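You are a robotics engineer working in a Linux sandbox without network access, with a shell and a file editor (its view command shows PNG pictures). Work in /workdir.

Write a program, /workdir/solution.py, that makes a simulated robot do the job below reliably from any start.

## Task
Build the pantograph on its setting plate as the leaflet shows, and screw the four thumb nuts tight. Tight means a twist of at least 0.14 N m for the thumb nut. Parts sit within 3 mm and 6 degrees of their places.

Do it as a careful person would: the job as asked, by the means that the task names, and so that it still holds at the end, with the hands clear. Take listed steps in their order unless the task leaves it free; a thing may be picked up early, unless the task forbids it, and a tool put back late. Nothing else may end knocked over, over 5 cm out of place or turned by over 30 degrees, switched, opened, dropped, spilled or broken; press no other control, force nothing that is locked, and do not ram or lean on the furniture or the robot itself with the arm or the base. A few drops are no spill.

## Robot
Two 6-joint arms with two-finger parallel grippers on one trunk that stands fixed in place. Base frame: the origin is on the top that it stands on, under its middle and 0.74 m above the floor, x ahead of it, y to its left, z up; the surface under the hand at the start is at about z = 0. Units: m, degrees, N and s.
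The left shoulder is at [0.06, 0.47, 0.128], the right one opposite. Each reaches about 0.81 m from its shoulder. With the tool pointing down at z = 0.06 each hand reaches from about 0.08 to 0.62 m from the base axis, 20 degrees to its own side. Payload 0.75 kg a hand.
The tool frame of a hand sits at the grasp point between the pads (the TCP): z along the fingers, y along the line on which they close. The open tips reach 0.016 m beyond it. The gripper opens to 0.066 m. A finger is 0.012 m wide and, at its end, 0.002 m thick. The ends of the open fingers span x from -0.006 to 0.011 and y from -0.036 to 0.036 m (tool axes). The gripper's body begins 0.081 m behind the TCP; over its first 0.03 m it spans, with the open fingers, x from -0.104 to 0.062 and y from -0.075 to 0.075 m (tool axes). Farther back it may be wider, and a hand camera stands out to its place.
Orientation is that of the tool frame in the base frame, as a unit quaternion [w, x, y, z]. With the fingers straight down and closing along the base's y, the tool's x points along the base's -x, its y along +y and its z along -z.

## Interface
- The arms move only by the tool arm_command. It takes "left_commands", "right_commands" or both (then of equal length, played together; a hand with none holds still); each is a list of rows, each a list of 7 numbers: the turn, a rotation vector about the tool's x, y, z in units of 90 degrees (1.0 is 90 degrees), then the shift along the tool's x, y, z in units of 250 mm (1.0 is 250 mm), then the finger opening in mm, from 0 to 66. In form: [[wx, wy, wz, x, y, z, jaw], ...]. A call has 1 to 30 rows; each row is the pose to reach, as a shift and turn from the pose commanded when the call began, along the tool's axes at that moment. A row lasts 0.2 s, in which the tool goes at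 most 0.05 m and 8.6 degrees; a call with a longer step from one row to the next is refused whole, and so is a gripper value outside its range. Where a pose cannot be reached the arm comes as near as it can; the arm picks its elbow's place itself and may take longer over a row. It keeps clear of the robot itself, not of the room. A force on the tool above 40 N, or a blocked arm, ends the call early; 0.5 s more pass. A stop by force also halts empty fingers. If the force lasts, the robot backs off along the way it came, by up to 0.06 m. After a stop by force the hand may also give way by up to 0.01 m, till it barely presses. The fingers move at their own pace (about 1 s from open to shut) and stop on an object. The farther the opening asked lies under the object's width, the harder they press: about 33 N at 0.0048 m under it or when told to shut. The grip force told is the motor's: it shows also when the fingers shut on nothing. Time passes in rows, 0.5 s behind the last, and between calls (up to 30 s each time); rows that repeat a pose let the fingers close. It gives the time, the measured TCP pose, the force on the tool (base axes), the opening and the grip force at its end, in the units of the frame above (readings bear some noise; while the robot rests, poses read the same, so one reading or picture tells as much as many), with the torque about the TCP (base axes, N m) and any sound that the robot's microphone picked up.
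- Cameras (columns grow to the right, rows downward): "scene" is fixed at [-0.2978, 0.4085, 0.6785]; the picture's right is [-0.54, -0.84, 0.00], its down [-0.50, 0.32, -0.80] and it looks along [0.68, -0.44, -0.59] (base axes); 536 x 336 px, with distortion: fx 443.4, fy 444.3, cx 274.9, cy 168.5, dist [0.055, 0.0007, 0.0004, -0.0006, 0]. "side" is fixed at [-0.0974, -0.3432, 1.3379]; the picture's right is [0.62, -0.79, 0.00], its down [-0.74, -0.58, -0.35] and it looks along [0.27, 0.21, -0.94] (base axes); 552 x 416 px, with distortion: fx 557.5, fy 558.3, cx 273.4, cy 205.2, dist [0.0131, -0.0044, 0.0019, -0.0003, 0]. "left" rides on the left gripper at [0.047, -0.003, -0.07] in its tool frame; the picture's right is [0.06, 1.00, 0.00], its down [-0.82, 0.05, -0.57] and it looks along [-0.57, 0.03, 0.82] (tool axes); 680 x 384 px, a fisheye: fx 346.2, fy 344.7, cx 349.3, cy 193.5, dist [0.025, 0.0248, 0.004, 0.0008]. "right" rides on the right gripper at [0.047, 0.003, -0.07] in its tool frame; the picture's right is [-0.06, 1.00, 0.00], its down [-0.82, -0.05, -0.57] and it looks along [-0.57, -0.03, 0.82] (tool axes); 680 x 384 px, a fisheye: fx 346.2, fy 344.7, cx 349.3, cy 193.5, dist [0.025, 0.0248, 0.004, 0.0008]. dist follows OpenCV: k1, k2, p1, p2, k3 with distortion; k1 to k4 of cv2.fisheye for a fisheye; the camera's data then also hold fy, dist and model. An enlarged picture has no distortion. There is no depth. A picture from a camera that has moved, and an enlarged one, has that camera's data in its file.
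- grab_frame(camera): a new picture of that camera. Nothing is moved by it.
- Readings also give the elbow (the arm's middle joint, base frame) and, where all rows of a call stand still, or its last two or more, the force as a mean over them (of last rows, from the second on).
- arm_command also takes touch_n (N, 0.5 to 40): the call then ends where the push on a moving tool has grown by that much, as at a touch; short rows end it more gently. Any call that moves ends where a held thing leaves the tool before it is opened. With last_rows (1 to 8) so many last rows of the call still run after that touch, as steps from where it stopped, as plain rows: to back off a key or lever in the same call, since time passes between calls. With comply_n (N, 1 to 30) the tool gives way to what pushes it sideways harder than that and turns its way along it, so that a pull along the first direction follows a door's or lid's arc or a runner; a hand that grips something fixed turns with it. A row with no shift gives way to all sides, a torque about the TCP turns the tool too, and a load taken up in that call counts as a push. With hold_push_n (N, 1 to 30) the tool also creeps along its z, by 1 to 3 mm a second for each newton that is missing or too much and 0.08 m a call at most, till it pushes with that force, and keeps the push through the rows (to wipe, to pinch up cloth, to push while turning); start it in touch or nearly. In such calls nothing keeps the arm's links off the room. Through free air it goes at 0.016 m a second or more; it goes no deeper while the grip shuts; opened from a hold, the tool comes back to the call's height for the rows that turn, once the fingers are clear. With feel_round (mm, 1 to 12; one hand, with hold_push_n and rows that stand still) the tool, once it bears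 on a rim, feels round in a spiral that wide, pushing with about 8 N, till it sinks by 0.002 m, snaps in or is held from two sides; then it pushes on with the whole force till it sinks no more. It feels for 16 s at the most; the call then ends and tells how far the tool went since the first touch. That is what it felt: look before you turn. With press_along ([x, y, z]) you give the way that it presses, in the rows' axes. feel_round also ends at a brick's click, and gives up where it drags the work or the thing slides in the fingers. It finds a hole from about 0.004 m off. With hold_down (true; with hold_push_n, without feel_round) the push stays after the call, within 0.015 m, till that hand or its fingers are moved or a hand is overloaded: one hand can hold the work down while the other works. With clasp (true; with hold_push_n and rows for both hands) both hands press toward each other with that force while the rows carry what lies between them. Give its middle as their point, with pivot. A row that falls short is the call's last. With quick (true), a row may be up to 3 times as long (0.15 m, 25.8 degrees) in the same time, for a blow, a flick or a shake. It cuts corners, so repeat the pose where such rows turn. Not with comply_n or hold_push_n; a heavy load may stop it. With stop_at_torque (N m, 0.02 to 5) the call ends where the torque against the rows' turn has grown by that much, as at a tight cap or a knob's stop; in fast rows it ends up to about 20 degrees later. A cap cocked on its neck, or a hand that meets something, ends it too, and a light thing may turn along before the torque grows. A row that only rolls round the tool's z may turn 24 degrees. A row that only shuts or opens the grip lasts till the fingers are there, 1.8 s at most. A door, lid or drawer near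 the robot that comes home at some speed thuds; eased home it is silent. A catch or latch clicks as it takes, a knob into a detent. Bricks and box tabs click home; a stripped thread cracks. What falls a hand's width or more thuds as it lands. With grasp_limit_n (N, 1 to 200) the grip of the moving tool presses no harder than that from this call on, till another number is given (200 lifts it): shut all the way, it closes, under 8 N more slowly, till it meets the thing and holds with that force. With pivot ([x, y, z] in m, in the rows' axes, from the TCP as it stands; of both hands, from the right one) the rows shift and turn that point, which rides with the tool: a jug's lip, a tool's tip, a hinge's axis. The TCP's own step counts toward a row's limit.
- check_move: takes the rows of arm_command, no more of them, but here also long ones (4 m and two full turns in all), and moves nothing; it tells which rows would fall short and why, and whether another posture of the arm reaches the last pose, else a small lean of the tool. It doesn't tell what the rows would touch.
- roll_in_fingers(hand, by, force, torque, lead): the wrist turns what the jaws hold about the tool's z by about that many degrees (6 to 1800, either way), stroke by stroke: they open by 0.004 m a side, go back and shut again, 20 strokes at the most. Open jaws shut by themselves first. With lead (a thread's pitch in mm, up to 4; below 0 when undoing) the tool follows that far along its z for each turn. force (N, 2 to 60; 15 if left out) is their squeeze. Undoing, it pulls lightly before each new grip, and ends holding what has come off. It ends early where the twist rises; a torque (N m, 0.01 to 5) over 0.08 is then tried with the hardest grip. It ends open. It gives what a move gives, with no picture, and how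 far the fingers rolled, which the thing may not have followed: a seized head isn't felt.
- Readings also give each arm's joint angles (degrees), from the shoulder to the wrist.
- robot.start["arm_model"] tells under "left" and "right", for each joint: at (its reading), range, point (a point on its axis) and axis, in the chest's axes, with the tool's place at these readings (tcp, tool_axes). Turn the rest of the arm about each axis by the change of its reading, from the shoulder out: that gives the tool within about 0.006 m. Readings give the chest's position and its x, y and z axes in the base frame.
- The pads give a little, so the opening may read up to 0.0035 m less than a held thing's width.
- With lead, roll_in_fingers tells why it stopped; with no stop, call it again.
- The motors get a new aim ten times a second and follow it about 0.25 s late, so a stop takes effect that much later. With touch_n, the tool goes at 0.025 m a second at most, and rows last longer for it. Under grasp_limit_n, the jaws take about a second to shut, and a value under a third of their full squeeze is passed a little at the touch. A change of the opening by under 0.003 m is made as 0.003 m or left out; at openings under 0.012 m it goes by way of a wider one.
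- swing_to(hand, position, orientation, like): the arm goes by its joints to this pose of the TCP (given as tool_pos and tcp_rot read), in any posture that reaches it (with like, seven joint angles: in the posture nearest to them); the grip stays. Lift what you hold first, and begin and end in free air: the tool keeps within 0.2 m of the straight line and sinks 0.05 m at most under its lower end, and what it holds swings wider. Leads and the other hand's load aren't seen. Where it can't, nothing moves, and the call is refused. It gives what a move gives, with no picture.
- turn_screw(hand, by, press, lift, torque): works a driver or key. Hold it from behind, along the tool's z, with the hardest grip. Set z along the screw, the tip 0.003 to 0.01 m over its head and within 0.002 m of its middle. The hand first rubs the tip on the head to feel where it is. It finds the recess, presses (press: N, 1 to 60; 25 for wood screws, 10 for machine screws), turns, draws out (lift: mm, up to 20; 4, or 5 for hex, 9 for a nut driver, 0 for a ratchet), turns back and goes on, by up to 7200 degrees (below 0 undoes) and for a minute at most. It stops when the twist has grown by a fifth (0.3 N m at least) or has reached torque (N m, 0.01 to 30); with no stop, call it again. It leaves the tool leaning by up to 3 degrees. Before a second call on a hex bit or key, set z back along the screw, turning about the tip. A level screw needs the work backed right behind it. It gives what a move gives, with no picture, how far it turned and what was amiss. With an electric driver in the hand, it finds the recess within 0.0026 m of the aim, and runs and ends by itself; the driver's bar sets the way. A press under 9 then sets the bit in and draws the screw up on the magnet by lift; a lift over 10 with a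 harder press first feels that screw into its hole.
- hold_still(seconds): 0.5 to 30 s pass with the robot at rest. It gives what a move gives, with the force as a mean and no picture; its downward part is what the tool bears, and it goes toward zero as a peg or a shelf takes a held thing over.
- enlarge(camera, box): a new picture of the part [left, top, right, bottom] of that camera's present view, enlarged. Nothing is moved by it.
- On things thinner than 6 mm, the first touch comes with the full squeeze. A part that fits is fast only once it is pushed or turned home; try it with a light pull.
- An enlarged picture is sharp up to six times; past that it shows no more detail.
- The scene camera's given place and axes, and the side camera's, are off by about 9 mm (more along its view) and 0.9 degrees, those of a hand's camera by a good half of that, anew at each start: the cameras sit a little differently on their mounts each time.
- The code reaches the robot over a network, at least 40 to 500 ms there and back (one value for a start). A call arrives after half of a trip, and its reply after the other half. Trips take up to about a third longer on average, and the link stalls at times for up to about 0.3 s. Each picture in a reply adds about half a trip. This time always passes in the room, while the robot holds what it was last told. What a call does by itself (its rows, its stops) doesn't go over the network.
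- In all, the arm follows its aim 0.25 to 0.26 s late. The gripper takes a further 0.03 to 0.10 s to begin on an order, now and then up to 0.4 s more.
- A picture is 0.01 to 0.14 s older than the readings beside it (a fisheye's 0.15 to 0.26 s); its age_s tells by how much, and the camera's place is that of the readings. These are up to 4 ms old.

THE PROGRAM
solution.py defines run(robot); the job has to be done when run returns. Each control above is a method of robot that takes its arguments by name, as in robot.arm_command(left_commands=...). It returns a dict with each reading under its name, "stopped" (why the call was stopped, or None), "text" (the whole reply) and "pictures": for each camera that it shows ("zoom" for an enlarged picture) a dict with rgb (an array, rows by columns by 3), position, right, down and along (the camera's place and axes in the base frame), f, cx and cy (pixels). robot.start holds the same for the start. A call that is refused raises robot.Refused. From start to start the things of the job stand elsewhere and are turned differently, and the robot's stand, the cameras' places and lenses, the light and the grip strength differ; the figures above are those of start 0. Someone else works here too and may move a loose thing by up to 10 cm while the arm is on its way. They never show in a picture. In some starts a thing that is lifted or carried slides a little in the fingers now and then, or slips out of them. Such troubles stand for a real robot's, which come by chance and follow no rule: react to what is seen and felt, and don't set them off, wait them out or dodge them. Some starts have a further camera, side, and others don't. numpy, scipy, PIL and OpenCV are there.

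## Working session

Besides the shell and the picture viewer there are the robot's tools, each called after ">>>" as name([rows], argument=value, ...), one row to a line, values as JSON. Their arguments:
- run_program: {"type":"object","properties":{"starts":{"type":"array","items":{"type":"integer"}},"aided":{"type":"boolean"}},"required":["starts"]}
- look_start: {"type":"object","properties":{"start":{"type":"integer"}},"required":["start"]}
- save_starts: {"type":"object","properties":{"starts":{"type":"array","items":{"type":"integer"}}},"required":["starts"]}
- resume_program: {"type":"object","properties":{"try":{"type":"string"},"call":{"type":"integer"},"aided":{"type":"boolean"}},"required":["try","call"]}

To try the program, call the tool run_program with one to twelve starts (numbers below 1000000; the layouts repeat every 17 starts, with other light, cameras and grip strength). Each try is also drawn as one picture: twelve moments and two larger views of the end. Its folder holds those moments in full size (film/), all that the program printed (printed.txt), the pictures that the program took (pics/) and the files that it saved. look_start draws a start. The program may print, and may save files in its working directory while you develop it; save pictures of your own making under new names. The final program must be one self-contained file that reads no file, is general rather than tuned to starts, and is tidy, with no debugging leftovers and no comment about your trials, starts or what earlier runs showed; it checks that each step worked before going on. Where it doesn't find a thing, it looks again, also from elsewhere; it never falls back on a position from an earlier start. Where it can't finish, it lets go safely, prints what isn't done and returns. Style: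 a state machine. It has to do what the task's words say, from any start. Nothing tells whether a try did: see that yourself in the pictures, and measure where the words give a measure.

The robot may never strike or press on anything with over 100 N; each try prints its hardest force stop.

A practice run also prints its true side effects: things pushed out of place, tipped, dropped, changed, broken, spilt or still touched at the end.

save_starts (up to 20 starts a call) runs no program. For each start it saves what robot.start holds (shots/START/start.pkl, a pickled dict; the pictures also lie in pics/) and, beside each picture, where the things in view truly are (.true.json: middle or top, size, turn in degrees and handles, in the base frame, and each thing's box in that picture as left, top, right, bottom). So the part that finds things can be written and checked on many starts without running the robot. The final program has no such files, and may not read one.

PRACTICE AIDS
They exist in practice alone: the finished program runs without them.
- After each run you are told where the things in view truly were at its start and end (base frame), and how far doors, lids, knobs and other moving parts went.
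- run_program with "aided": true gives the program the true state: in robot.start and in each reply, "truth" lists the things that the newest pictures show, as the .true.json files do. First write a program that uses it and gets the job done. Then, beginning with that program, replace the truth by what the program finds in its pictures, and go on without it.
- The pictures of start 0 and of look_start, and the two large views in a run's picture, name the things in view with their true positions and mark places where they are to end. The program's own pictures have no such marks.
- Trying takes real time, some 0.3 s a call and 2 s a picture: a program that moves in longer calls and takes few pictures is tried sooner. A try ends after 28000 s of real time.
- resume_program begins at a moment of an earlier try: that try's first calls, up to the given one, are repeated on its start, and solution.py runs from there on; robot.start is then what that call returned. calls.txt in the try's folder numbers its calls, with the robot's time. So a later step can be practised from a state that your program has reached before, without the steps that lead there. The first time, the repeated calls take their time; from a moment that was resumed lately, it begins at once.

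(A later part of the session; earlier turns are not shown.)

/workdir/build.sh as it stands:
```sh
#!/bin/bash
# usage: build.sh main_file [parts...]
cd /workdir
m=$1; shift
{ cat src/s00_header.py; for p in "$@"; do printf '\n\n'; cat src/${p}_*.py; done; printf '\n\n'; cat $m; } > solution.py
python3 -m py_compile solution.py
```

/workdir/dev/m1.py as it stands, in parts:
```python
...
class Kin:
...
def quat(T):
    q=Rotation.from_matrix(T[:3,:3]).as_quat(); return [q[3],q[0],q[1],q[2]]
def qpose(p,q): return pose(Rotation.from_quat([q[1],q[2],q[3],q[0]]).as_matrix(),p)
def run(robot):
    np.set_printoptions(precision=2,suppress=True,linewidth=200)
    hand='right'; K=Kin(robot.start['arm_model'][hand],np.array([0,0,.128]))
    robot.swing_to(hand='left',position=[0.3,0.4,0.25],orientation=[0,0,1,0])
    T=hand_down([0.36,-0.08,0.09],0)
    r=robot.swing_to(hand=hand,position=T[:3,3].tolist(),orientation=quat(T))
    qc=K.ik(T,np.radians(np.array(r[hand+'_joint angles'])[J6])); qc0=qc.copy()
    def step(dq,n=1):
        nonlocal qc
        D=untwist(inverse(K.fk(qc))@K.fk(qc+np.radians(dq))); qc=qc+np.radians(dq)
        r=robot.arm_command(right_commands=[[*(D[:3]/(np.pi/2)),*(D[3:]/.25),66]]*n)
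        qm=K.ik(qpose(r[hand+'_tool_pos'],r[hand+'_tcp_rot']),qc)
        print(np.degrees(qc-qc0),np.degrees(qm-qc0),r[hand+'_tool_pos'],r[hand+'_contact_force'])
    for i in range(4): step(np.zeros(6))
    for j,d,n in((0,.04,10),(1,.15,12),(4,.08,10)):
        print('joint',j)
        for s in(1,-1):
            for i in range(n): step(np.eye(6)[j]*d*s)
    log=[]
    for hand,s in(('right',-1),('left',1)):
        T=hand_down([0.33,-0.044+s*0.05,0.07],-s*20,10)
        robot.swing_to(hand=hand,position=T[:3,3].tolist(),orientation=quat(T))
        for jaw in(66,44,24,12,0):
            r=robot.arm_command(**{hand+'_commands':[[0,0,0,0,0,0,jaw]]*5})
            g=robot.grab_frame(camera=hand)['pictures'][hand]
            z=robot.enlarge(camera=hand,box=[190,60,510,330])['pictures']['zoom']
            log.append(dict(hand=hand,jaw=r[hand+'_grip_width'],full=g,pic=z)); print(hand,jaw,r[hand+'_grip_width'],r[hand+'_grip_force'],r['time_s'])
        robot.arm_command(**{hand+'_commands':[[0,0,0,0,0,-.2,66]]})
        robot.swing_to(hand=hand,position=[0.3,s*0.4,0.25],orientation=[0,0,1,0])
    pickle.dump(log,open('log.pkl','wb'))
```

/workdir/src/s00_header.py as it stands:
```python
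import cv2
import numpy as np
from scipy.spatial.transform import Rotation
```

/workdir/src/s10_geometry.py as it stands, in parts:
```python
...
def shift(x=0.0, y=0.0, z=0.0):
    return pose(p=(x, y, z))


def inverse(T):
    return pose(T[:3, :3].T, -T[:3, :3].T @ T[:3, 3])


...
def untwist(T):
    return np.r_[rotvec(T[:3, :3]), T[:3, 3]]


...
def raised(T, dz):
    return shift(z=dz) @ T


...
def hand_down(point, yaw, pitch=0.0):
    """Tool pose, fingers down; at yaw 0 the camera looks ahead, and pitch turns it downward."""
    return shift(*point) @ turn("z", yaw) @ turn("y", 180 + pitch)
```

View /workdir/tmp/a.png

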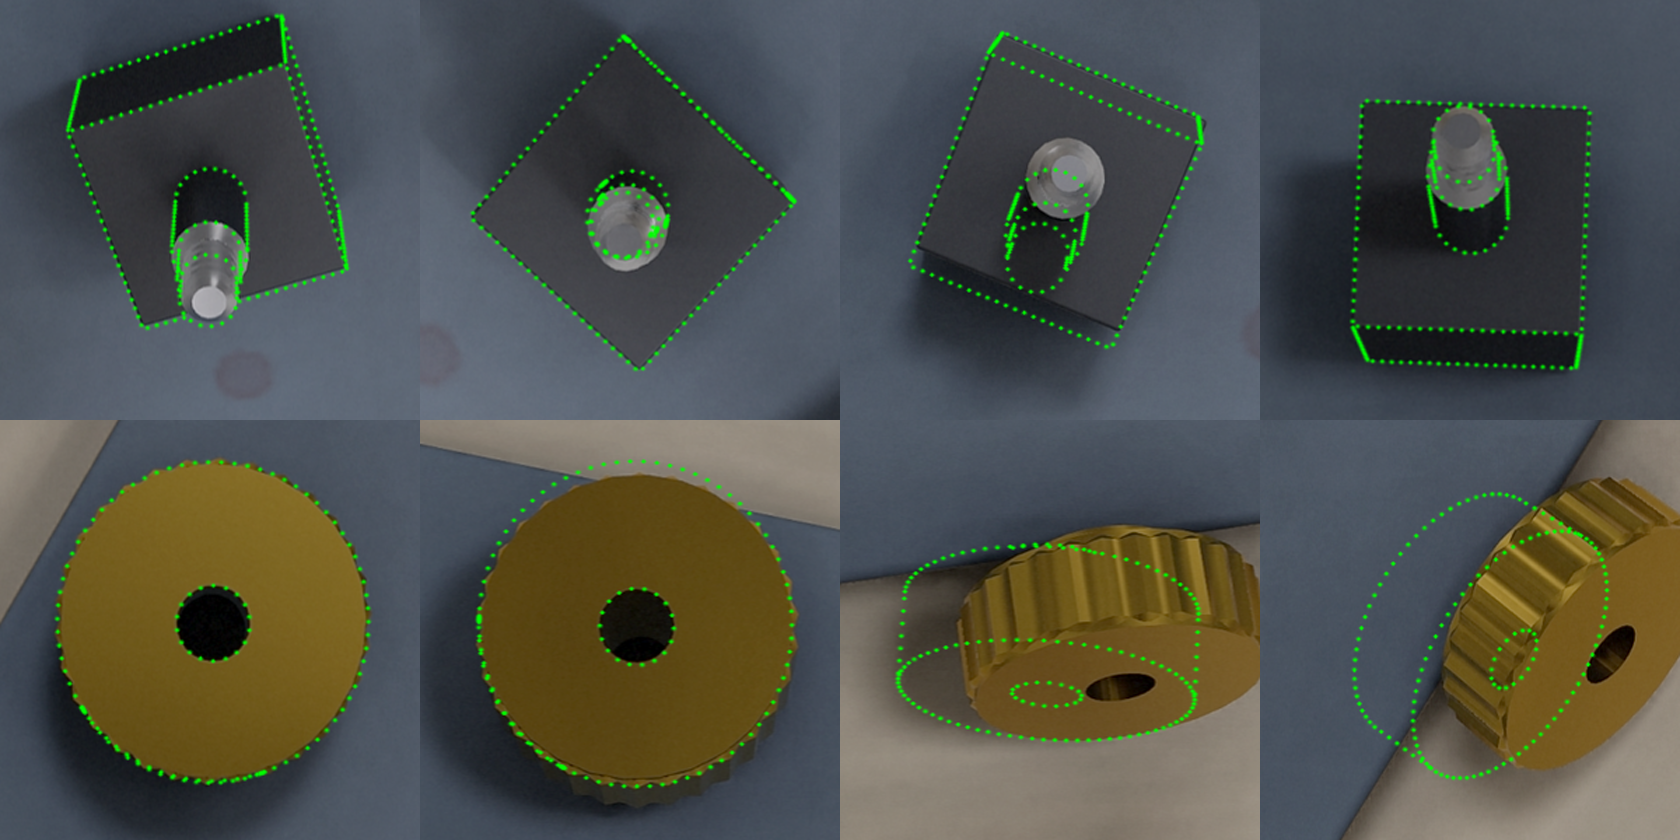

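```bash
cd /workdir
python3 - <<'EOF'
s=open('/workdir/dev/m1.py').read()
s=s[:s.index('def run(robot):')]
open('/workdir/dev/m0.py','w').write(s)
s+='''
def run(robot):
    np.set_printoptions(precision=1,suppress=True,linewidth=200)
    hand='right'; K=Kin(robot.start['arm_model'][hand],np.array([0,0,.128]))
    robot.swing_to(hand='left',position=[0.3,0.4,0.25],orientation=[0,0,1,0])
    T0=hand_down([0.36,-0.08,0.08],0)
    r=robot.swing_to(hand=hand,position=T0[:3,3].tolist(),orientation=quat(T0)); C=T0.copy()
    def go(Ts):
        nonlocal C
        rows=[]
        for T in Ts:
            D=untwist(inverse(C)@T); rows.append([*(D[:3]/(np.pi/2)),*(D[3:]/.25),66])
        r=robot.arm_command(right_commands=rows); C=Ts[-1]
        return (np.array(r[hand+'_tool_pos'])-T0[:3,3])*1e3
    def app(off,back,fr):
        T=shift(*off)@T0
        return go([shift(*(np.array(back)*f))@T for f in fr])
    print('repeat vertical'); print(np.array([app((0,0,0),(0,0,.03),(1,1,.66,.33,0,0)) for i in range(6)]).T)
    print('repeat vertical slow'); print(np.array([app((0,0,0),(0,0,.03),(1,1,.8,.6,.4,.25,.15,.08,.03,0,0)) for i in range(6)]).T)
    print('repeat diag'); print(np.array([app((0,0,0),(-.015,0,.03),(1,1,.66,.33,0,0)) for i in range(6)]).T)
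    print('x sweep diag'); print(np.array([app((i*.0003,0,0),(-.015,0,.03),(1,1,.66,.33,0,0))-(i*.3,0,0) for i in range(12)]).T)
    print('y sweep vertical'); print(np.array([app((0,i*.0003,0),(0,0,.03),(1,1,.66,.33,0,0))-(0,i*.3,0) for i in range(12)]).T)
    print('descend 1mm steps'); go([raised(T0,.04)]*3); print(np.array([go([raised(T0,.02-.001*i)])-(0,0,20-i) for i in range(20)]).T)
    rng=np.random.default_rng(1)
    for gain in(1.0,0.7):
      print('integrator',gain)
      for k in range(7):
        off=np.r_[rng.uniform(-.02,.02,2),0]; e=off*1e3-app(off+(0.002,.002,0.006),(0,0,.03),(1,1,.66,.33,0,0)); h=[np.hypot(*e[:2])]
        for i in range(10):
            e=off*1e3-go([shift(*(gain*e*1e-3*(1,1,0.0)))@C]); h.append(np.hypot(*e[:2]))
        print(np.array(h),e[2])
'''
open('/workdir/dev/m2.py','w').write(s)
EOF
./build.sh dev/m2.py s10
```

```text
(no output)
```

>>> run_program(starts=[17])

```text
start 17: the program ran to its end; ended at 269 s after 219 calls; force stops 0; side effects: none; picture: runs/008_start17/film.png
truly, at the start (base frame, m): long bar middle [0.328, 0.284, 0.035], turned 7.0 degrees; short bar middle [0.339, 0.189, 0.035], turned 7.0 degrees; pencil bar middle [0.321, 0.235, 0.043], turned 7.0 degrees; short bar middle [0.322, 0.331, 0.035], turned 7.0 degrees; joint post middle [0.221, -0.201, 0.024], turned -130.0 degrees; joint post middle [0.496, -0.295, 0.028], turned 8.0 degrees; joint post middle [0.353, -0.448, 0.028], turned 46.0 degrees; joint post middle [0.297, -0.264, 0.028], turned -164.0 degrees; thumb nut middle [0.306, -0.434, 0.015], turned -64.0 degrees; thumb nut middle [0.264, -0.321, 0.015], turned -24.0 degrees; thumb nut middle [0.455, -0.331, 0.015], turned 84.0 degrees; thumb nut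 middle [0.553, -0.3, 0.011], turned 155.0 degrees; setting plate middle [0.366, -0.044, 0.026], turned -83.0 degrees; pantograph board middle [0.366, -0.044, 0.016], turned -83.0 degrees; pantograph leaflet middle [0.631, -0.029, 0.133], turned -83.0 degrees
truly, at the end (base frame, m): long bar middle [0.328, 0.284, 0.035], turned 7.0 degrees; short bar middle [0.339, 0.189, 0.035], turned 7.0 degrees; pencil bar middle [0.321, 0.235, 0.043], turned 7.0 degrees; short bar middle [0.322, 0.331, 0.035], turned 7.0 degrees; joint post middle [0.221, -0.201, 0.024], turned -130.0 degrees; joint post middle [0.496, -0.295, 0.028], turned 8.0 degrees; joint post middle [0.353, -0.448, 0.028], turned 46.0 degrees; joint post middle [0.297, -0.264, 0.028], turned -164.0 degrees; thumb nut middle [0.306, -0.434, 0.015], turned -64.0 degrees; thumb nut middle [0.264, -0.321, 0.015], turned -24.0 degrees; thumb nut middle [0.455, -0.331, 0.015], turned 84.0 degrees; thumb nut middle [0.553, -0.3, 0.011], turned 155.0 degrees; setting plate middle [0.366, -0.044, 0.026], turned -83.0 degrees; pantograph board middle [0.366, -0.044, 0.016], turned -83.0 degrees; pantograph leaflet middle [0.631, -0.029, 0.133], turned -83.0 degrees
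repeat vertical
[[-0.2 -0.1  0.3  1.1  0.  -0.1]
 [-3.3 -1.8 -1.4 -0.7 -1.7 -1.9]
 [-4.  -2.4 -2.9 -2.9 -4.8 -3.3]]
repeat vertical slow
[[ 0.2 -0.4  0.2  0.1  0.5  0. ]
 [-1.8 -2.6 -1.9 -1.9 -1.3 -1.9]
 [-4.8 -5.  -3.  -2.8 -2.1 -3.4]]
repeat diag
[[-2.3 -1.3 -2.7 -4.3 -5.2 -3. ]
 [-1.7 -1.3 -1.2 -1.7 -2.9 -0.8]
 [-3.2 -2.8 -3.5 -3.7 -6.5 -3. ]]
x sweep diag
[[-2.8 -3.1 -0.3 -3.6 -0.8 -2.1 -2.7 -3.5 -2.4 -3.6 -2.1 -2.5]
 [-0.3 -0.9 -2.5  0.4 -1.3 -0.4 -1.4 -0.3 -0.8 -1.7 -3.1 -2.7]
 [-3.1 -7.1 -4.2 -5.3 -4.3 -4.1 -3.8 -4.1 -4.6 -2.7 -3.7 -5.6]]
y sweep vertical
[[-1.4 -0.9 -0.2 -1.  -1.2 -1.4 -0.5 -0.1  0.4  0.3 -0.1 -1.4]
 [-3.1 -1.3 -0.9 -1.9 -2.4 -2.9 -2.4 -1.9 -1.6 -0.5 -0.8 -3.1]
 [-2.4 -2.8 -1.4 -3.4 -3.6 -3.2 -2.4 -3.1 -3.5 -3.3 -2.2 -6.4]]
descend 1mm steps
[[ 0.2  0.4  0.7  0.7  0.8  0.9  0.2  0.2  0.3  0.3  0.5  0.7  0.8  0.8  1.   1.   1.   0.6  0.1  0.1]
 [-2.6 -2.2 -1.9 -2.3 -2.1 -1.9 -2.5 -2.5 -2.3 -2.4 -2.4 -2.2 -2.  -2.  -1.8 -1.8 -1.6 -2.  -2.4 -2.4]
 [-7.5 -6.5 -5.3 -5.8 -5.3 -4.8 -5.8 -4.8 -3.8 -4.4 -5.  -4.  -4.2 -3.4 -3.3 -2.3 -2.4 -3.  -4.  -3. ]]
integrator 1.0
[1.7 1.1 0.3 0.6 0.6 0.6 0.6 0.6 0.5 0.5 0.7] -0.7999999999999952
[2.5 1.1 1.  0.6 0.8 0.8 1.2 0.8 0.8 0.5 0.5] 1.600000000000004
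[2.3 0.8 0.6 0.6 0.6 0.6 0.3 0.4 0.4 0.3 0.3] 1.1000000000000036
[1.6 1.2 1.1 0.4 0.4 0.5 0.5 0.5 0.5 0.5 0.5] 1.1000000000000036
[0.8 0.8 0.2 0.2 1.2 1.3 1.3 1.3 0.3 0.5 0.5] -0.10000000000000286
[4.2 1.  1.3 1.3 1.2 0.9 0.3 0.3 1.  0.8 1.1] 1.700000000000007
[1.2 0.5 0.4 0.4 0.4 0.4 0.4 0.4 0.4 0.5 0.5] 2.3999999999999995
integrator 0.7
[0.3 0.3 0.3 0.2 0.2 0.2 0.2 0.2 0.2 0.2 0.3] 0.7999999999999952
[3.6 0.9 0.8 0.8 0.5 0.5 0.5 0.5 0.5 0.5 0.5] 0.6000000000000033
[1.4 1.1 1.1 0.8 0.8 0.8 0.5 0.8 0.9 0.9 0.9] 1.1000000000000036
[1.3 1.3 1.4 0.4 0.3 0.5 0.7 0.7 0.7 0.7 0.7] 1.0000000000000009
[1.9 1.9 0.6 0.5 0.7 0.8 0.9 0.7 0.5 0.5 0.5] 1.2000000000000066
[1.4 1.4 1.  0.8 0.2 0.2 0.2 1.2 1.2 1.2 0.8] 0.899999999999998
[2.1 1.2 1.  1.1 1.1 1.  1.  1.  0.5 0.6 0.6] 1.899999999999999
```

```bash
cd /workdir; d=$(ls -d runs/* | tail -1); head -24 $d/printed.txt
```

```text
repeat vertical
[[-0.2 -0.1  0.3  1.1  0.  -0.1]
 [-3.3 -1.8 -1.4 -0.7 -1.7 -1.9]
 [-4.  -2.4 -2.9 -2.9 -4.8 -3.3]]
repeat vertical slow
[[ 0.2 -0.4  0.2  0.1  0.5  0. ]
 [-1.8 -2.6 -1.9 -1.9 -1.3 -1.9]
 [-4.8 -5.  -3.  -2.8 -2.1 -3.4]]
repeat diag
[[-2.3 -1.3 -2.7 -4.3 -5.2 -3. ]
 [-1.7 -1.3 -1.2 -1.7 -2.9 -0.8]
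 [-3.2 -2.8 -3.5 -3.7 -6.5 -3. ]]
x sweep diag
[[-2.8 -3.1 -0.3 -3.6 -0.8 -2.1 -2.7 -3.5 -2.4 -3.6 -2.1 -2.5]
 [-0.3 -0.9 -2.5  0.4 -1.3 -0.4 -1.4 -0.3 -0.8 -1.7 -3.1 -2.7]
 [-3.1 -7.1 -4.2 -5.3 -4.3 -4.1 -3.8 -4.1 -4.6 -2.7 -3.7 -5.6]]
y sweep vertical
[[-1.4 -0.9 -0.2 -1.  -1.2 -1.4 -0.5 -0.1  0.4  0.3 -0.1 -1.4]
 [-3.1 -1.3 -0.9 -1.9 -2.4 -2.9 -2.4 -1.9 -1.6 -0.5 -0.8 -3.1]
 [-2.4 -2.8 -1.4 -3.4 -3.6 -3.2 -2.4 -3.1 -3.5 -3.3 -2.2 -6.4]]
descend 1mm steps
[[ 0.2  0.4  0.7  0.7  0.8  0.9  0.2  0.2  0.3  0.3  0.5  0.7  0.8  0.8  1.   1.   1.   0.6  0.1  0.1]
 [-2.6 -2.2 -1.9 -2.3 -2.1 -1.9 -2.5 -2.5 -2.3 -2.4 -2.4 -2.2 -2.  -2.  -1.8 -1.8 -1.6 -2.  -2.4 -2.4]
 [-7.5 -6.5 -5.3 -5.8 -5.3 -4.8 -5.8 -4.8 -3.8 -4.4 -5.  -4.  -4.2 -3.4 -3.3 -2.3 -2.4 -3.  -4.  -3. ]]
```

```bash
cd /workdir; ls; cat build.sh; wc -l src/* dev/*; cat src/s00_header.py src/s10_geometry.py
```

```text
__pycache__
build.sh
dev
pics
runs
shots
solution.py
src
start0
tmp
#!/bin/bash
# usage: build.sh main_file [parts...]
cd /workdir
m=$1; shift
{ cat src/s00_header.py; for p in "$@"; do printf '\n\n'; cat src/${p}_*.py; done; printf '\n\n'; cat $m; } > solution.py
python3 -m py_compile solution.py
    3 src/s00_header.py
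   95 src/s10_geometry.py
  297 src/s20_vision.py
   22 dev/base.py
   31 dev/dims.py
   20 dev/kin0.py
   42 dev/lib0.py
   27 dev/lib1.py
   23 dev/m0.py
   53 dev/m1.py
   54 dev/m2.py
    7 dev/t1.py
   25 dev/t10.py
   27 dev/t2.py
   14 dev/t3.py
   18 dev/t4.py
   39 dev/t5.py
   49 dev/t6.py
   16 dev/t7.py
   17 dev/t8.py
   53 dev/t9.py
  932 total
import cv2
import numpy as np
from scipy.spatial.transform import Rotation
# ---------------------------------------------------------------- geometry

MM = 0.001
UP = np.array([0.0, 0.0, 1.0])


def pose(R=np.eye(3), p=(0, 0, 0)):
    T = np.eye(4)
    T[:3, :3] = R
    T[:3, 3] = p
    return T


def shift(x=0.0, y=0.0, z=0.0):
    return pose(p=(x, y, z))


def inverse(T):
    return pose(T[:3, :3].T, -T[:3, :3].T @ T[:3, 3])


def apply(T, points):
    return np.asarray(points, float) @ T[:3, :3].T + T[:3, 3]


def rotation(vector):
    return cv2.Rodrigues(np.asarray(vector, float))[0]


def rotvec(R):
    return Rotation.from_matrix(R).as_rotvec()


def turn(axis, degrees):
    """Pose that turns about the x, y or z axis."""
    return pose(rotation(np.radians(degrees) * np.eye(3)["xyz".index(axis)]))


def twist(x):
    """Pose from a rotation vector and a shift."""
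    return pose(rotation(x[:3]), x[3:])


def untwist(T):
    return np.r_[rotvec(T[:3, :3]), T[:3, 3]]


def unit(v):
    return v / np.maximum(np.linalg.norm(v, axis=-1, keepdims=True), 1e-12)


def nearest_rotation(M):
    U, _, Vt = np.linalg.svd(M)
    return U @ Vt


def angle_between(a, b):
    return np.degrees(np.arccos(np.clip(unit(a) @ unit(b), -1, 1)))


def heading(v):
    return np.degrees(np.arctan2(v[1], v[0]))


def wrap(degrees, period=360.0):
    return (degrees + period / 2) % period - period / 2


def turn_onto(a, b):
    """The least rotation that takes direction a to direction b."""
    axis = np.cross(unit(a), unit(b))
    if np.linalg.norm(axis) < 1e-9:
        axis = np.cross(a, [0.6, 0.8, 0.01])
    return rotation(unit(axis) * np.radians(angle_between(a, b)))


def raised(T, dz):
    return shift(z=dz) @ T


def blend(A, B, s):
    """The pose a share s of the way from A to B."""
    R = A[:3, :3] @ rotation(s * rotvec(A[:3, :3].T @ B[:3, :3]))
    return pose(R, A[:3, 3] + s * (B[:3, 3] - A[:3, 3]))


def distance(A, B):
    """Shift (m) and turn (degrees) between two poses."""
    return (np.linalg.norm(A[:3, 3] - B[:3, 3]),
            np.degrees(np.linalg.norm(rotvec(A[:3, :3].T @ B[:3, :3]))))


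def hand_down(point, yaw, pitch=0.0):
    """Tool pose, fingers down; at yaw 0 the camera looks ahead, and pitch turns it downward."""
    return shift(*point) @ turn("z", yaw) @ turn("y", 180 + pitch)
```

```bash
cd /workdir; cat src/s20_vision.py; cat dev/base.py dev/t5.py
```

```text
# ---------------------------------------------------------------- pictures and edge fitting

# How an edge shows: the step in (log R, log G, log B) from outside to inside.
ANY = (0.0, 0.0, 0.0)
LIGHTER = (0.58, 0.58, 0.58)
DARKER = (-0.58, -0.58, -0.58)
BLACKER = (-0.3, -0.5, -0.8)
YELLOWER = (0.7, 0.2, -0.9)
STROKE = (9.0, 9.0, 9.0)  # a thin dark line instead of a step


class View:
    """One picture with its lens. The pose is the one that the robot reads."""

    def __init__(self, picture):
        self.rgb = picture["rgb"]
        self.size = np.array(self.rgb.shape[1::-1])
        axes = np.array([picture["right"], picture["down"], picture["along"]]).T
        self.read_pose = pose(nearest_rotation(axes), picture["position"])
        self.f = np.array([picture["f"], picture.get("fy", picture["f"])])
        self.c = np.array([picture["cx"], picture["cy"]])
        self.fisheye = picture.get("model") == "fisheye"
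        self.k = np.array(picture.get("dist", np.zeros(4)), float)
        self.hidden = np.zeros(self.rgb.shape[:2], np.uint8)
        self.blurred = {}

    def bend(self, theta):
        t2 = theta * theta
        k = self.k
        return theta * (1 + t2 * (k[0] + t2 * (k[1] + t2 * (k[2] + t2 * k[3]))))

    def project(self, P):
        if self.fisheye:
            r = np.hypot(P[..., 0], P[..., 1]) + 1e-12
            theta = np.minimum(np.arctan2(r, P[..., 2]), 1.6)
            return P[..., :2] * (self.bend(theta) / r)[..., None] * self.f + self.c
        return P[..., :2] / np.maximum(P[..., 2:], 1e-3) * self.f + self.c

    def rays(self, uv):
        m = (np.asarray(uv, float) - self.c) / self.f
        if not self.fisheye:
            return unit(np.concatenate([m, np.ones_like(m[..., :1])], -1))
        d = np.hypot(m[..., 0], m[..., 1]) + 1e-12
        table = np.linspace(0, 1.6, 800)
        theta = np.interp(d, self.bend(table), table)
        return np.concatenate([m * (np.sin(theta) / d)[..., None], np.cos(theta)[..., None]], -1)

    def log_colour(self, sigma):
        sigma = max(sigma, 0.6)
        if sigma not in self.blurred:
            smooth = cv2.GaussianBlur(self.rgb.astype(np.float32), (0, 0), sigma)
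            self.blurred[sigma] = np.log(smooth + 20.0)
        return self.blurred[sigma]

    def shows(self, uv, border=2):
        """Which pixel places lie inside the picture and are not behind a finger."""
        inside = ((uv > border) & (uv < self.size - 1 - border)).all(-1)
        ij = np.clip(np.rint(uv), 0, self.size - 1).astype(int)
        return inside & (self.hidden[ij[..., 1], ij[..., 0]] == 0)


def sample(image, uv):
    """Bilinear samples at a 2-D array of pixel places."""
    uv = uv.astype(np.float32)
    return cv2.remap(image, uv[..., 0], uv[..., 1], cv2.INTER_LINEAR,
                     borderMode=cv2.BORDER_REPLICATE)


class Shape:
    """A rigid thing of boxes and upright cylinders, with rims and strokes on its faces.

    edges() gives rows of: point, tangent, direction to the inside, look.
    """

    def __init__(self, step):
        self.step = step
        self.boxes, self.cylinders, self.marks = [], [], []

    def box(self, low, high, look, crease=ANY):
        self.boxes.append((np.array(low, float) * MM, np.array(high, float) * MM, look, crease))

    def cylinder(self, x, y, z0, z1, r, look, crease=ANY):
        self.cylinders.append((np.array([x, y, z0, z1, r]) * MM, look, crease))

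    def line(self, a, b, inside, look, step=None):
        count = max(2, int(round(np.linalg.norm(b - a) / (step or self.step))))
        rows = np.empty((count, 12))
        rows[:, :3] = a + (np.arange(count)[:, None] + 0.5) / count * (b - a)
        rows[:, 3:] = np.r_[unit(b - a), inside, look]
        return rows

    def circle(self, x, y, z, r, look):
        count = max(16, int(round(2 * np.pi * r / self.step)))
        a = (np.arange(count) + 0.5) * 2 * np.pi / count
        out = np.stack([np.cos(a), np.sin(a), 0 * a], 1)
        return np.hstack([[x, y, z] + r * out, np.cross(UP, out), -out, np.tile(look, (count, 1))])

    def mark_line(self, a, b, inside, look, step=None):
        self.marks.append((self.line(np.array(a) * MM, np.array(b) * MM, inside, look, step), 1))

    def mark_circle(self, x, y, z, r, look, facing=1):
        self.marks.append((self.circle(x * MM, y * MM, z * MM, r * MM, look), facing))

    def box_edges(self, eye, low, high, look, crease):
        ends = (low, high)
        for along, i, j in ((0, 1, 2), (1, 0, 2), (2, 0, 1)):
            for si, sj in ((0, 0), (0, 1), (1, 0), (1, 1)):
                a = low.copy()
                a[i], a[j] = ends[si][i], ends[sj][j]
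                sees_i = (eye[i] - a[i]) * (2 * si - 1) > 0
                sees_j = (eye[j] - a[j]) * (2 * sj - 1) > 0
                style = crease if sees_i and sees_j else look
                if (sees_i or sees_j) and style is not None:
                    b = a.copy()
                    b[along] = high[along]
                    inside = np.zeros(3)
                    inside[i], inside[j] = 1 - 2 * si, 1 - 2 * sj
                    yield self.line(a, b, inside, style)

    def cylinder_edges(self, eye, size, look, crease):
        x, y, z0, z1, r = size
        if look is None:
            return
        for z, sign in ((z0, -1), (z1, 1)):
            rows = self.circle(x, y, z, r, look)
            sees_side = ((rows[:, :3] - eye) * rows[:, 6:9]).sum(1) > 0
            rows[:, 8] = -sign
            if (eye[2] - z) * sign <= 0:
                yield rows[sees_side]
            elif crease is None:
                yield rows[~sees_side]
            else:
                rows[sees_side, 9:] = crease
                yield rows
        away = np.hypot(eye[0] - x, eye[1] - y)
        if away > r * 1.05:
            middle = np.arctan2(eye[1] - y, eye[0] - x)
            for a in middle + np.arccos(r / away) * np.array([-1, 1]):
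                out = np.array([np.cos(a), np.sin(a), 0])
                yield self.line([x, y, z0] + r * out, [x, y, z1] + r * out, -out, look)

    def edges(self, eye):
        parts = [rows for rows, facing in self.marks if (eye[2] - rows[0, 2]) * facing > 0]
        for box in self.boxes:
            parts.extend(self.box_edges(eye, *box))
        for cylinder in self.cylinders:
            parts.extend(self.cylinder_edges(eye, *cylinder))
        rows = np.vstack(parts)
        return rows[~self.covers(rows[:, :3], eye, -0.1 * MM)]

    def covers(self, points, eye, grow):
        """Which sight lines from the points to the eye pass through this shape."""
        d = eye - points
        d = np.where(np.abs(d) < 1e-9, 1e-9, d)
        hit = np.zeros(len(points), bool)
        for low, high, _, _ in self.boxes:
            a, b = (low - grow - points) / d, (high + grow - points) / d
            hit |= np.maximum(np.minimum(a, b).max(1), 0) < np.minimum(np.maximum(a, b).min(1), 1)
        for (x, y, z0, z1, r), _, _ in self.cylinders:
            a, b = (z0 - grow - points[:, 2]) / d[:, 2], (z1 + grow - points[:, 2]) / d[:, 2]
            first, last = np.maximum(np.minimum(a, b), 0), np.minimum(np.maximum(a, b), 1)
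            flat = points[:, :2] - [x, y]
            s = -(flat * d[:, :2]).sum(1) / (d[:, :2] ** 2).sum(1)
            nearest = flat + np.clip(s, first, np.maximum(first, last))[:, None] * d[:, :2]
            hit |= (first < last) & (np.linalg.norm(nearest, axis=1) < r + grow)
        return hit


def visible_edges(shape, T, others=()):
    """Edge samples of a shape at T (camera frame) that other (shape, pose) pairs leave free."""
    rows = shape.edges(inverse(T)[:3, 3])
    for other, place, margin in others:
        back = inverse(place)
        rows = rows[~other.covers(apply(back @ T, rows[:, :3]), back[:3, 3], margin)]
    return rows


def project_edges(view, T, rows):
    """Pixel places and inward picture normals of edge samples; T may be a stack of poses."""
    R, p = np.swapaxes(T[..., :3, :3], -1, -2), T[..., None, :3, 3]
    P = rows[:, :3] @ R + p
    uv = view.project(P)
    along = unit(view.project(P + 1e-4 * rows[:, 3:6] @ R) - uv)
    normal = np.stack([-along[..., 1], along[..., 0]], -1)
    inward = view.project(P + 1e-4 * rows[:, 6:9] @ R) - uv
    return uv, normal * np.where((inward * normal).sum(-1) < 0, -1, 1)[..., None]


def edge_strength(outer, middle, inner, look):
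    """How strongly log colours across an edge show the look that it should have."""
    step = inner - outer
    signed = (step * look).sum(-1)
    stroke = 1.7 * (np.minimum(inner, outer) - middle).sum(-1)
    plain = np.linalg.norm(step, axis=-1)
    return np.where(look[..., 0] == STROKE[0], stroke, np.where(look.any(-1), signed, plain))


def score_poses(view, poses, rows, scale, full=0.25):
    """Mean edge support, 0 to 1, of each pose at a blur of scale pixels."""
    image = view.log_colour(0.7 * scale)
    scores = []
    for i in range(0, len(poses), 500):
        uv, normal = project_edges(view, poses[i:i + 500], rows)
        colours = [sample(image, uv + k * 1.3 * scale * normal) for k in (-1, 0, 1)]
        support = np.tanh(np.maximum(edge_strength(*colours, rows[None, :, 9:]), 0) / full)
        scores.append(np.where(view.shows(uv), support, 0.15).mean(1))
    return np.concatenate(scores)


def match_edges(view, T, rows, scale):
    """Look along each sample's normal for its edge: rows, normal, offset (px), strength."""
    uv, normal = project_edges(view, T, rows)
    keep = view.shows(uv) & view.shows(uv + 3 * scale * normal) & view.shows(uv - 3 * scale * normal)
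    rows, uv, normal = rows[keep], uv[keep], normal[keep]
    if not len(rows):
        return rows, normal, np.zeros(0), np.zeros(0)
    image = view.log_colour(0.7 * scale)
    k = np.arange(-13, 14) * 0.5 * scale
    across = uv[:, None] + k[None, :, None] * normal[:, None]
    side = 1.2 * scale * normal[:, None, ::-1] * [1, -1]
    profile = (sample(image, across) + sample(image, across + side) + sample(image, across - side)) / 3
    look = rows[:, None, 9:]
    strength = np.where(look[..., 0] == STROKE[0],
                        edge_strength(profile[:, :-10], profile[:, 5:-5], profile[:, 10:], look),
                        edge_strength(profile[:, 3:-7], profile[:, 5:-5], profile[:, 7:-3], look))
    k = k[5:-5]
    a, b, c = strength[:, :-2], strength[:, 1:-1], strength[:, 2:]
    liking = np.sqrt(np.maximum(b, 0)) * np.exp(-0.5 * (k[1:-1] / (2.8 * scale)) ** 2)
    liking *= (b >= a) & (b >= c)
    n, best = np.arange(len(rows)), liking.argmax(1)
    linear = np.exp(profile).sum(-1)
    slope = np.where(look[..., 0] == STROKE[0], -linear[:, 5:-5], np.abs(linear[:, 7:-3] - linear[:, 3:-7]))
    offset = k[best + 1] + 0.5 * scale * peak_offset(a[n, best], b[n, best], c[n, best])
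    # The log picture shifts a blurred edge to its dark side; the linear one does not.
    near = np.clip(best[:, None] + 1 + np.arange(-2, 3), 1, len(k) - 2)
    top = near[n, slope[n[:, None], near].argmax(1)]
    sharp = (slope[n, top] >= np.maximum(slope[n, top - 1], slope[n, top + 1])) & \
        (slope[n, top] > 0.6 * b[n, best] * linear[n, top + 5] / 1.73)
    exact = k[top] + 0.5 * scale * peak_offset(slope[n, top - 1], slope[n, top], slope[n, top + 1])
    return rows, normal, np.where(sharp, exact, offset), np.where(liking[n, best] > 0, b[n, best], 0)


def peak_offset(a, b, c):
    return np.clip(0.5 * (a - c) / np.minimum(a - 2 * b + c, -1e-6), -0.5, 0.5)


class Fit:
    """A fitted pose with its support (share of edges found) and its information matrix."""

    def __init__(self, T, support, count, information):
        self.T, self.support, self.count, self.information = T, support, count, information


def fit_shape(views, shape, T, scales, others=(), prior=None, faint=0.06):
    """Refine the pose T (camera frame) of a shape on pictures from one place.

    scales are blurs in milliradians, coarse to fine; prior is (pose, frame in it, six sigmas).
    """
    information, found = np.zeros((6, 6)), np.zeros(0)
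    for mrad in scales:
        rows = visible_edges(shape, T, others)
        J, r, w, tolerance = [], [], [], []
        for view in views:
            scale = max(round(mrad * view.f[0] / 500) / 2, 1.0)
            seen, normal, offset, strength = match_edges(view, T, rows, scale)
            P = apply(T, seen[:, :3])
            uv = view.project(P)
            slope = np.stack([((view.project(P + 1e-5 * e) - uv) * normal).sum(1) / 1e-5
                              for e in T[:3, :3].T], 1)
            J.append(np.hstack([np.cross(seen[:, :3], slope), slope]))
            r.append(offset)
            w.append(np.clip(strength / faint - 0.7, 0, 1))
            tolerance.append(np.full(len(seen), scale))
        J, r, w, tolerance = np.vstack(J), np.concatenate(r), np.concatenate(w), np.concatenate(tolerance)
        if w.sum() < 8:
            return Fit(T, 0.0, len(r), np.zeros((6, 6)))
        A, b = prior_terms(T, prior)
        x = np.zeros(6)
        for width in (3.0, 2.0, 1.2, 0.8, 0.6, 0.6):
            weight = w / (1 + ((r - J @ x) / (width * tolerance)) ** 2) ** 2 / tolerance ** 2
            information = J.T @ (J * weight[:, None])
            x = np.linalg.solve(information + A, J.T @ (weight * r) + b)
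        T = T @ twist(x)
        found = w * (np.abs(r - J @ x) < 1.0 * tolerance)
    return Fit(T, found.mean(), len(found), information)


def prior_terms(T, prior):
    damping = np.diag(1 / np.array([0.5, 0.5, 0.5, 0.05, 0.05, 0.05]) ** 2)
    if prior is None:
        return damping, np.zeros(6)
    expected, frame, sigmas = prior
    def error(x):
        return untwist(inverse(expected @ frame) @ T @ twist(x) @ frame) / sigmas
    e = error(np.zeros(6))
    J = np.stack([(error(1e-5 * d) - e) / 1e-5 for d in np.eye(6)], 1)
    return J.T @ J + damping, -J.T @ e
import numpy as np, cv2, glob, pickle, json, time, os, sys
from scipy.spatial.transform import Rotation
from scipy.optimize import least_squares
np.set_printoptions(precision=2,suppress=True,linewidth=200)
def load(*names):
    for n in names:
        f=glob.glob(f'/workdir/src/{n}*.py')[0]; exec(compile(open(f).read(),f,'exec'),globals())
load('s10','s20')
def draw(view,shape,T,others=(),im=None,col=(0,255,0),z=1):
    if im is None:
        im=(255*(view.rgb[:,:,::-1]/255.)**0.7).astype(np.uint8)
        if z!=1: im=cv2.resize(im,None,fx=z,fy=z,interpolation=cv2.INTER_CUBIC)
        im=np.ascontiguousarray(im)
    rows=visible_edges(shape,T,others); uv,n=project_edges(view,T,rows)
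    for p,ok in zip(uv,view.shows(uv)):
        if ok: cv2.circle(im,tuple(int(round(((a+.5)*z-.5)*16)) for a in p),14,col,-1,cv2.LINE_AA,4)
    return im
def sheet(ims,cols,size=None,f='/workdir/tmp/a.png'):
    if size: ims=[cv2.resize(i,size,interpolation=cv2.INTER_AREA) for i in ims]
    ims=list(ims)+[np.zeros_like(ims[0])]*(-len(ims)%cols)
    cv2.imwrite(f,np.vstack([np.hstack(ims[i:i+cols]) for i in range(0,len(ims),cols)]))
def label(im,t,y=16,s=.5): cv2.putText(im,t,(4,y),0,s,(0,0,0),3); cv2.putText(im,t,(4,y),0,s,(255,255,255),1); return im
from base import *
import base
H=83.85
PK=[(0,75),(H,0),(0,-75),(-H,0)]
def plate(th=8,pk=11.6):
    s=Shape(5*MM); s.box((-110,-175,-th),(110,175,0),LIGHTER,ANY)
    for x,y in PK:
        for dx,dy in((1,0),(-1,0),(0,1),(0,-1)):
            c=np.array([x+dx*pk,y+dy*pk,0]); t=np.array([-dy,dx,0])*pk*.9
            s.mark_line(c-t,c+t,(-dx,-dy,0),DARKER,3*MM)
    N=[(-H,150),(0,75),(H,0),(0,-75),(-H,-150)]
    for a,b in list(zip(N,N[1:]))+[((0,75),(-H,0)),((-H,0),(0,-75))]:
        a,b=np.r_[a,0.],np.r_[b,0.]; d=unit(b-a); s.mark_line(a+d*24,b-d*24,np.cross(UP,d),STROKE,2*MM)
    s.cylinder(-H,150,0,10,11,None)
    return s
S=plate()
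TP=shift(0.366,-0.044,0.017)@turn('z',7)
def hide(v):
    d=(cv2.GaussianBlur(v.rgb,(0,0),1).max(2)<55).astype(np.uint8); d=cv2.morphologyEx(d,cv2.MORPH_OPEN,np.ones((5,5)))
    v.hidden=cv2.dilate(d,np.ones((5,5)))
def lock(v,T0):
    rng=np.random.default_rng(0); T=T0
    for sr,st,sc,n in((4,.008,8,3000),(1.3,.005,4,1500)):
        X=np.array([twist(rng.normal(size=6)*np.r_[[np.radians(sr)]*3,[st]*3])@T for _ in range(n)])
        rows=visible_edges(S,T); rows=rows[rows[:,9]!=9][::2]
        T=X[score_poses(v,X,rows,sc).argmax()]
    return fit_shape([v],S,T,[12,12,8,6,4,3,2,2,2])
if __name__=='__main__':
  for run in('005_start0','005_start17'):
    d=pickle.load(open(f'../runs/{run}/log.pkl','rb')); ims=[]; out=[]
    for l in d['log']:
        v=View(l['pic']); hide(v); f=lock(v,inverse(v.read_pose)@TP)
        C=TP@inverse(f.T); e=untwist(inverse(v.read_pose)@C)
        out.append((f.T,f.support,f.information))
        if len(out)%5==0: print(l['hand'],round(f.support,2),f.count,np.degrees(e[:3]),e[3:]*1e3)
        ims.append(label(draw(v,S,f.T),f'{f.support:.2f}',40,1.2))
    pickle.dump(out,open(f'../runs/{run}/fits.pkl','wb'))
    print(np.array([o[1] for o in out]))
  sheet(ims[::6][:9],3,(544,307))
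```

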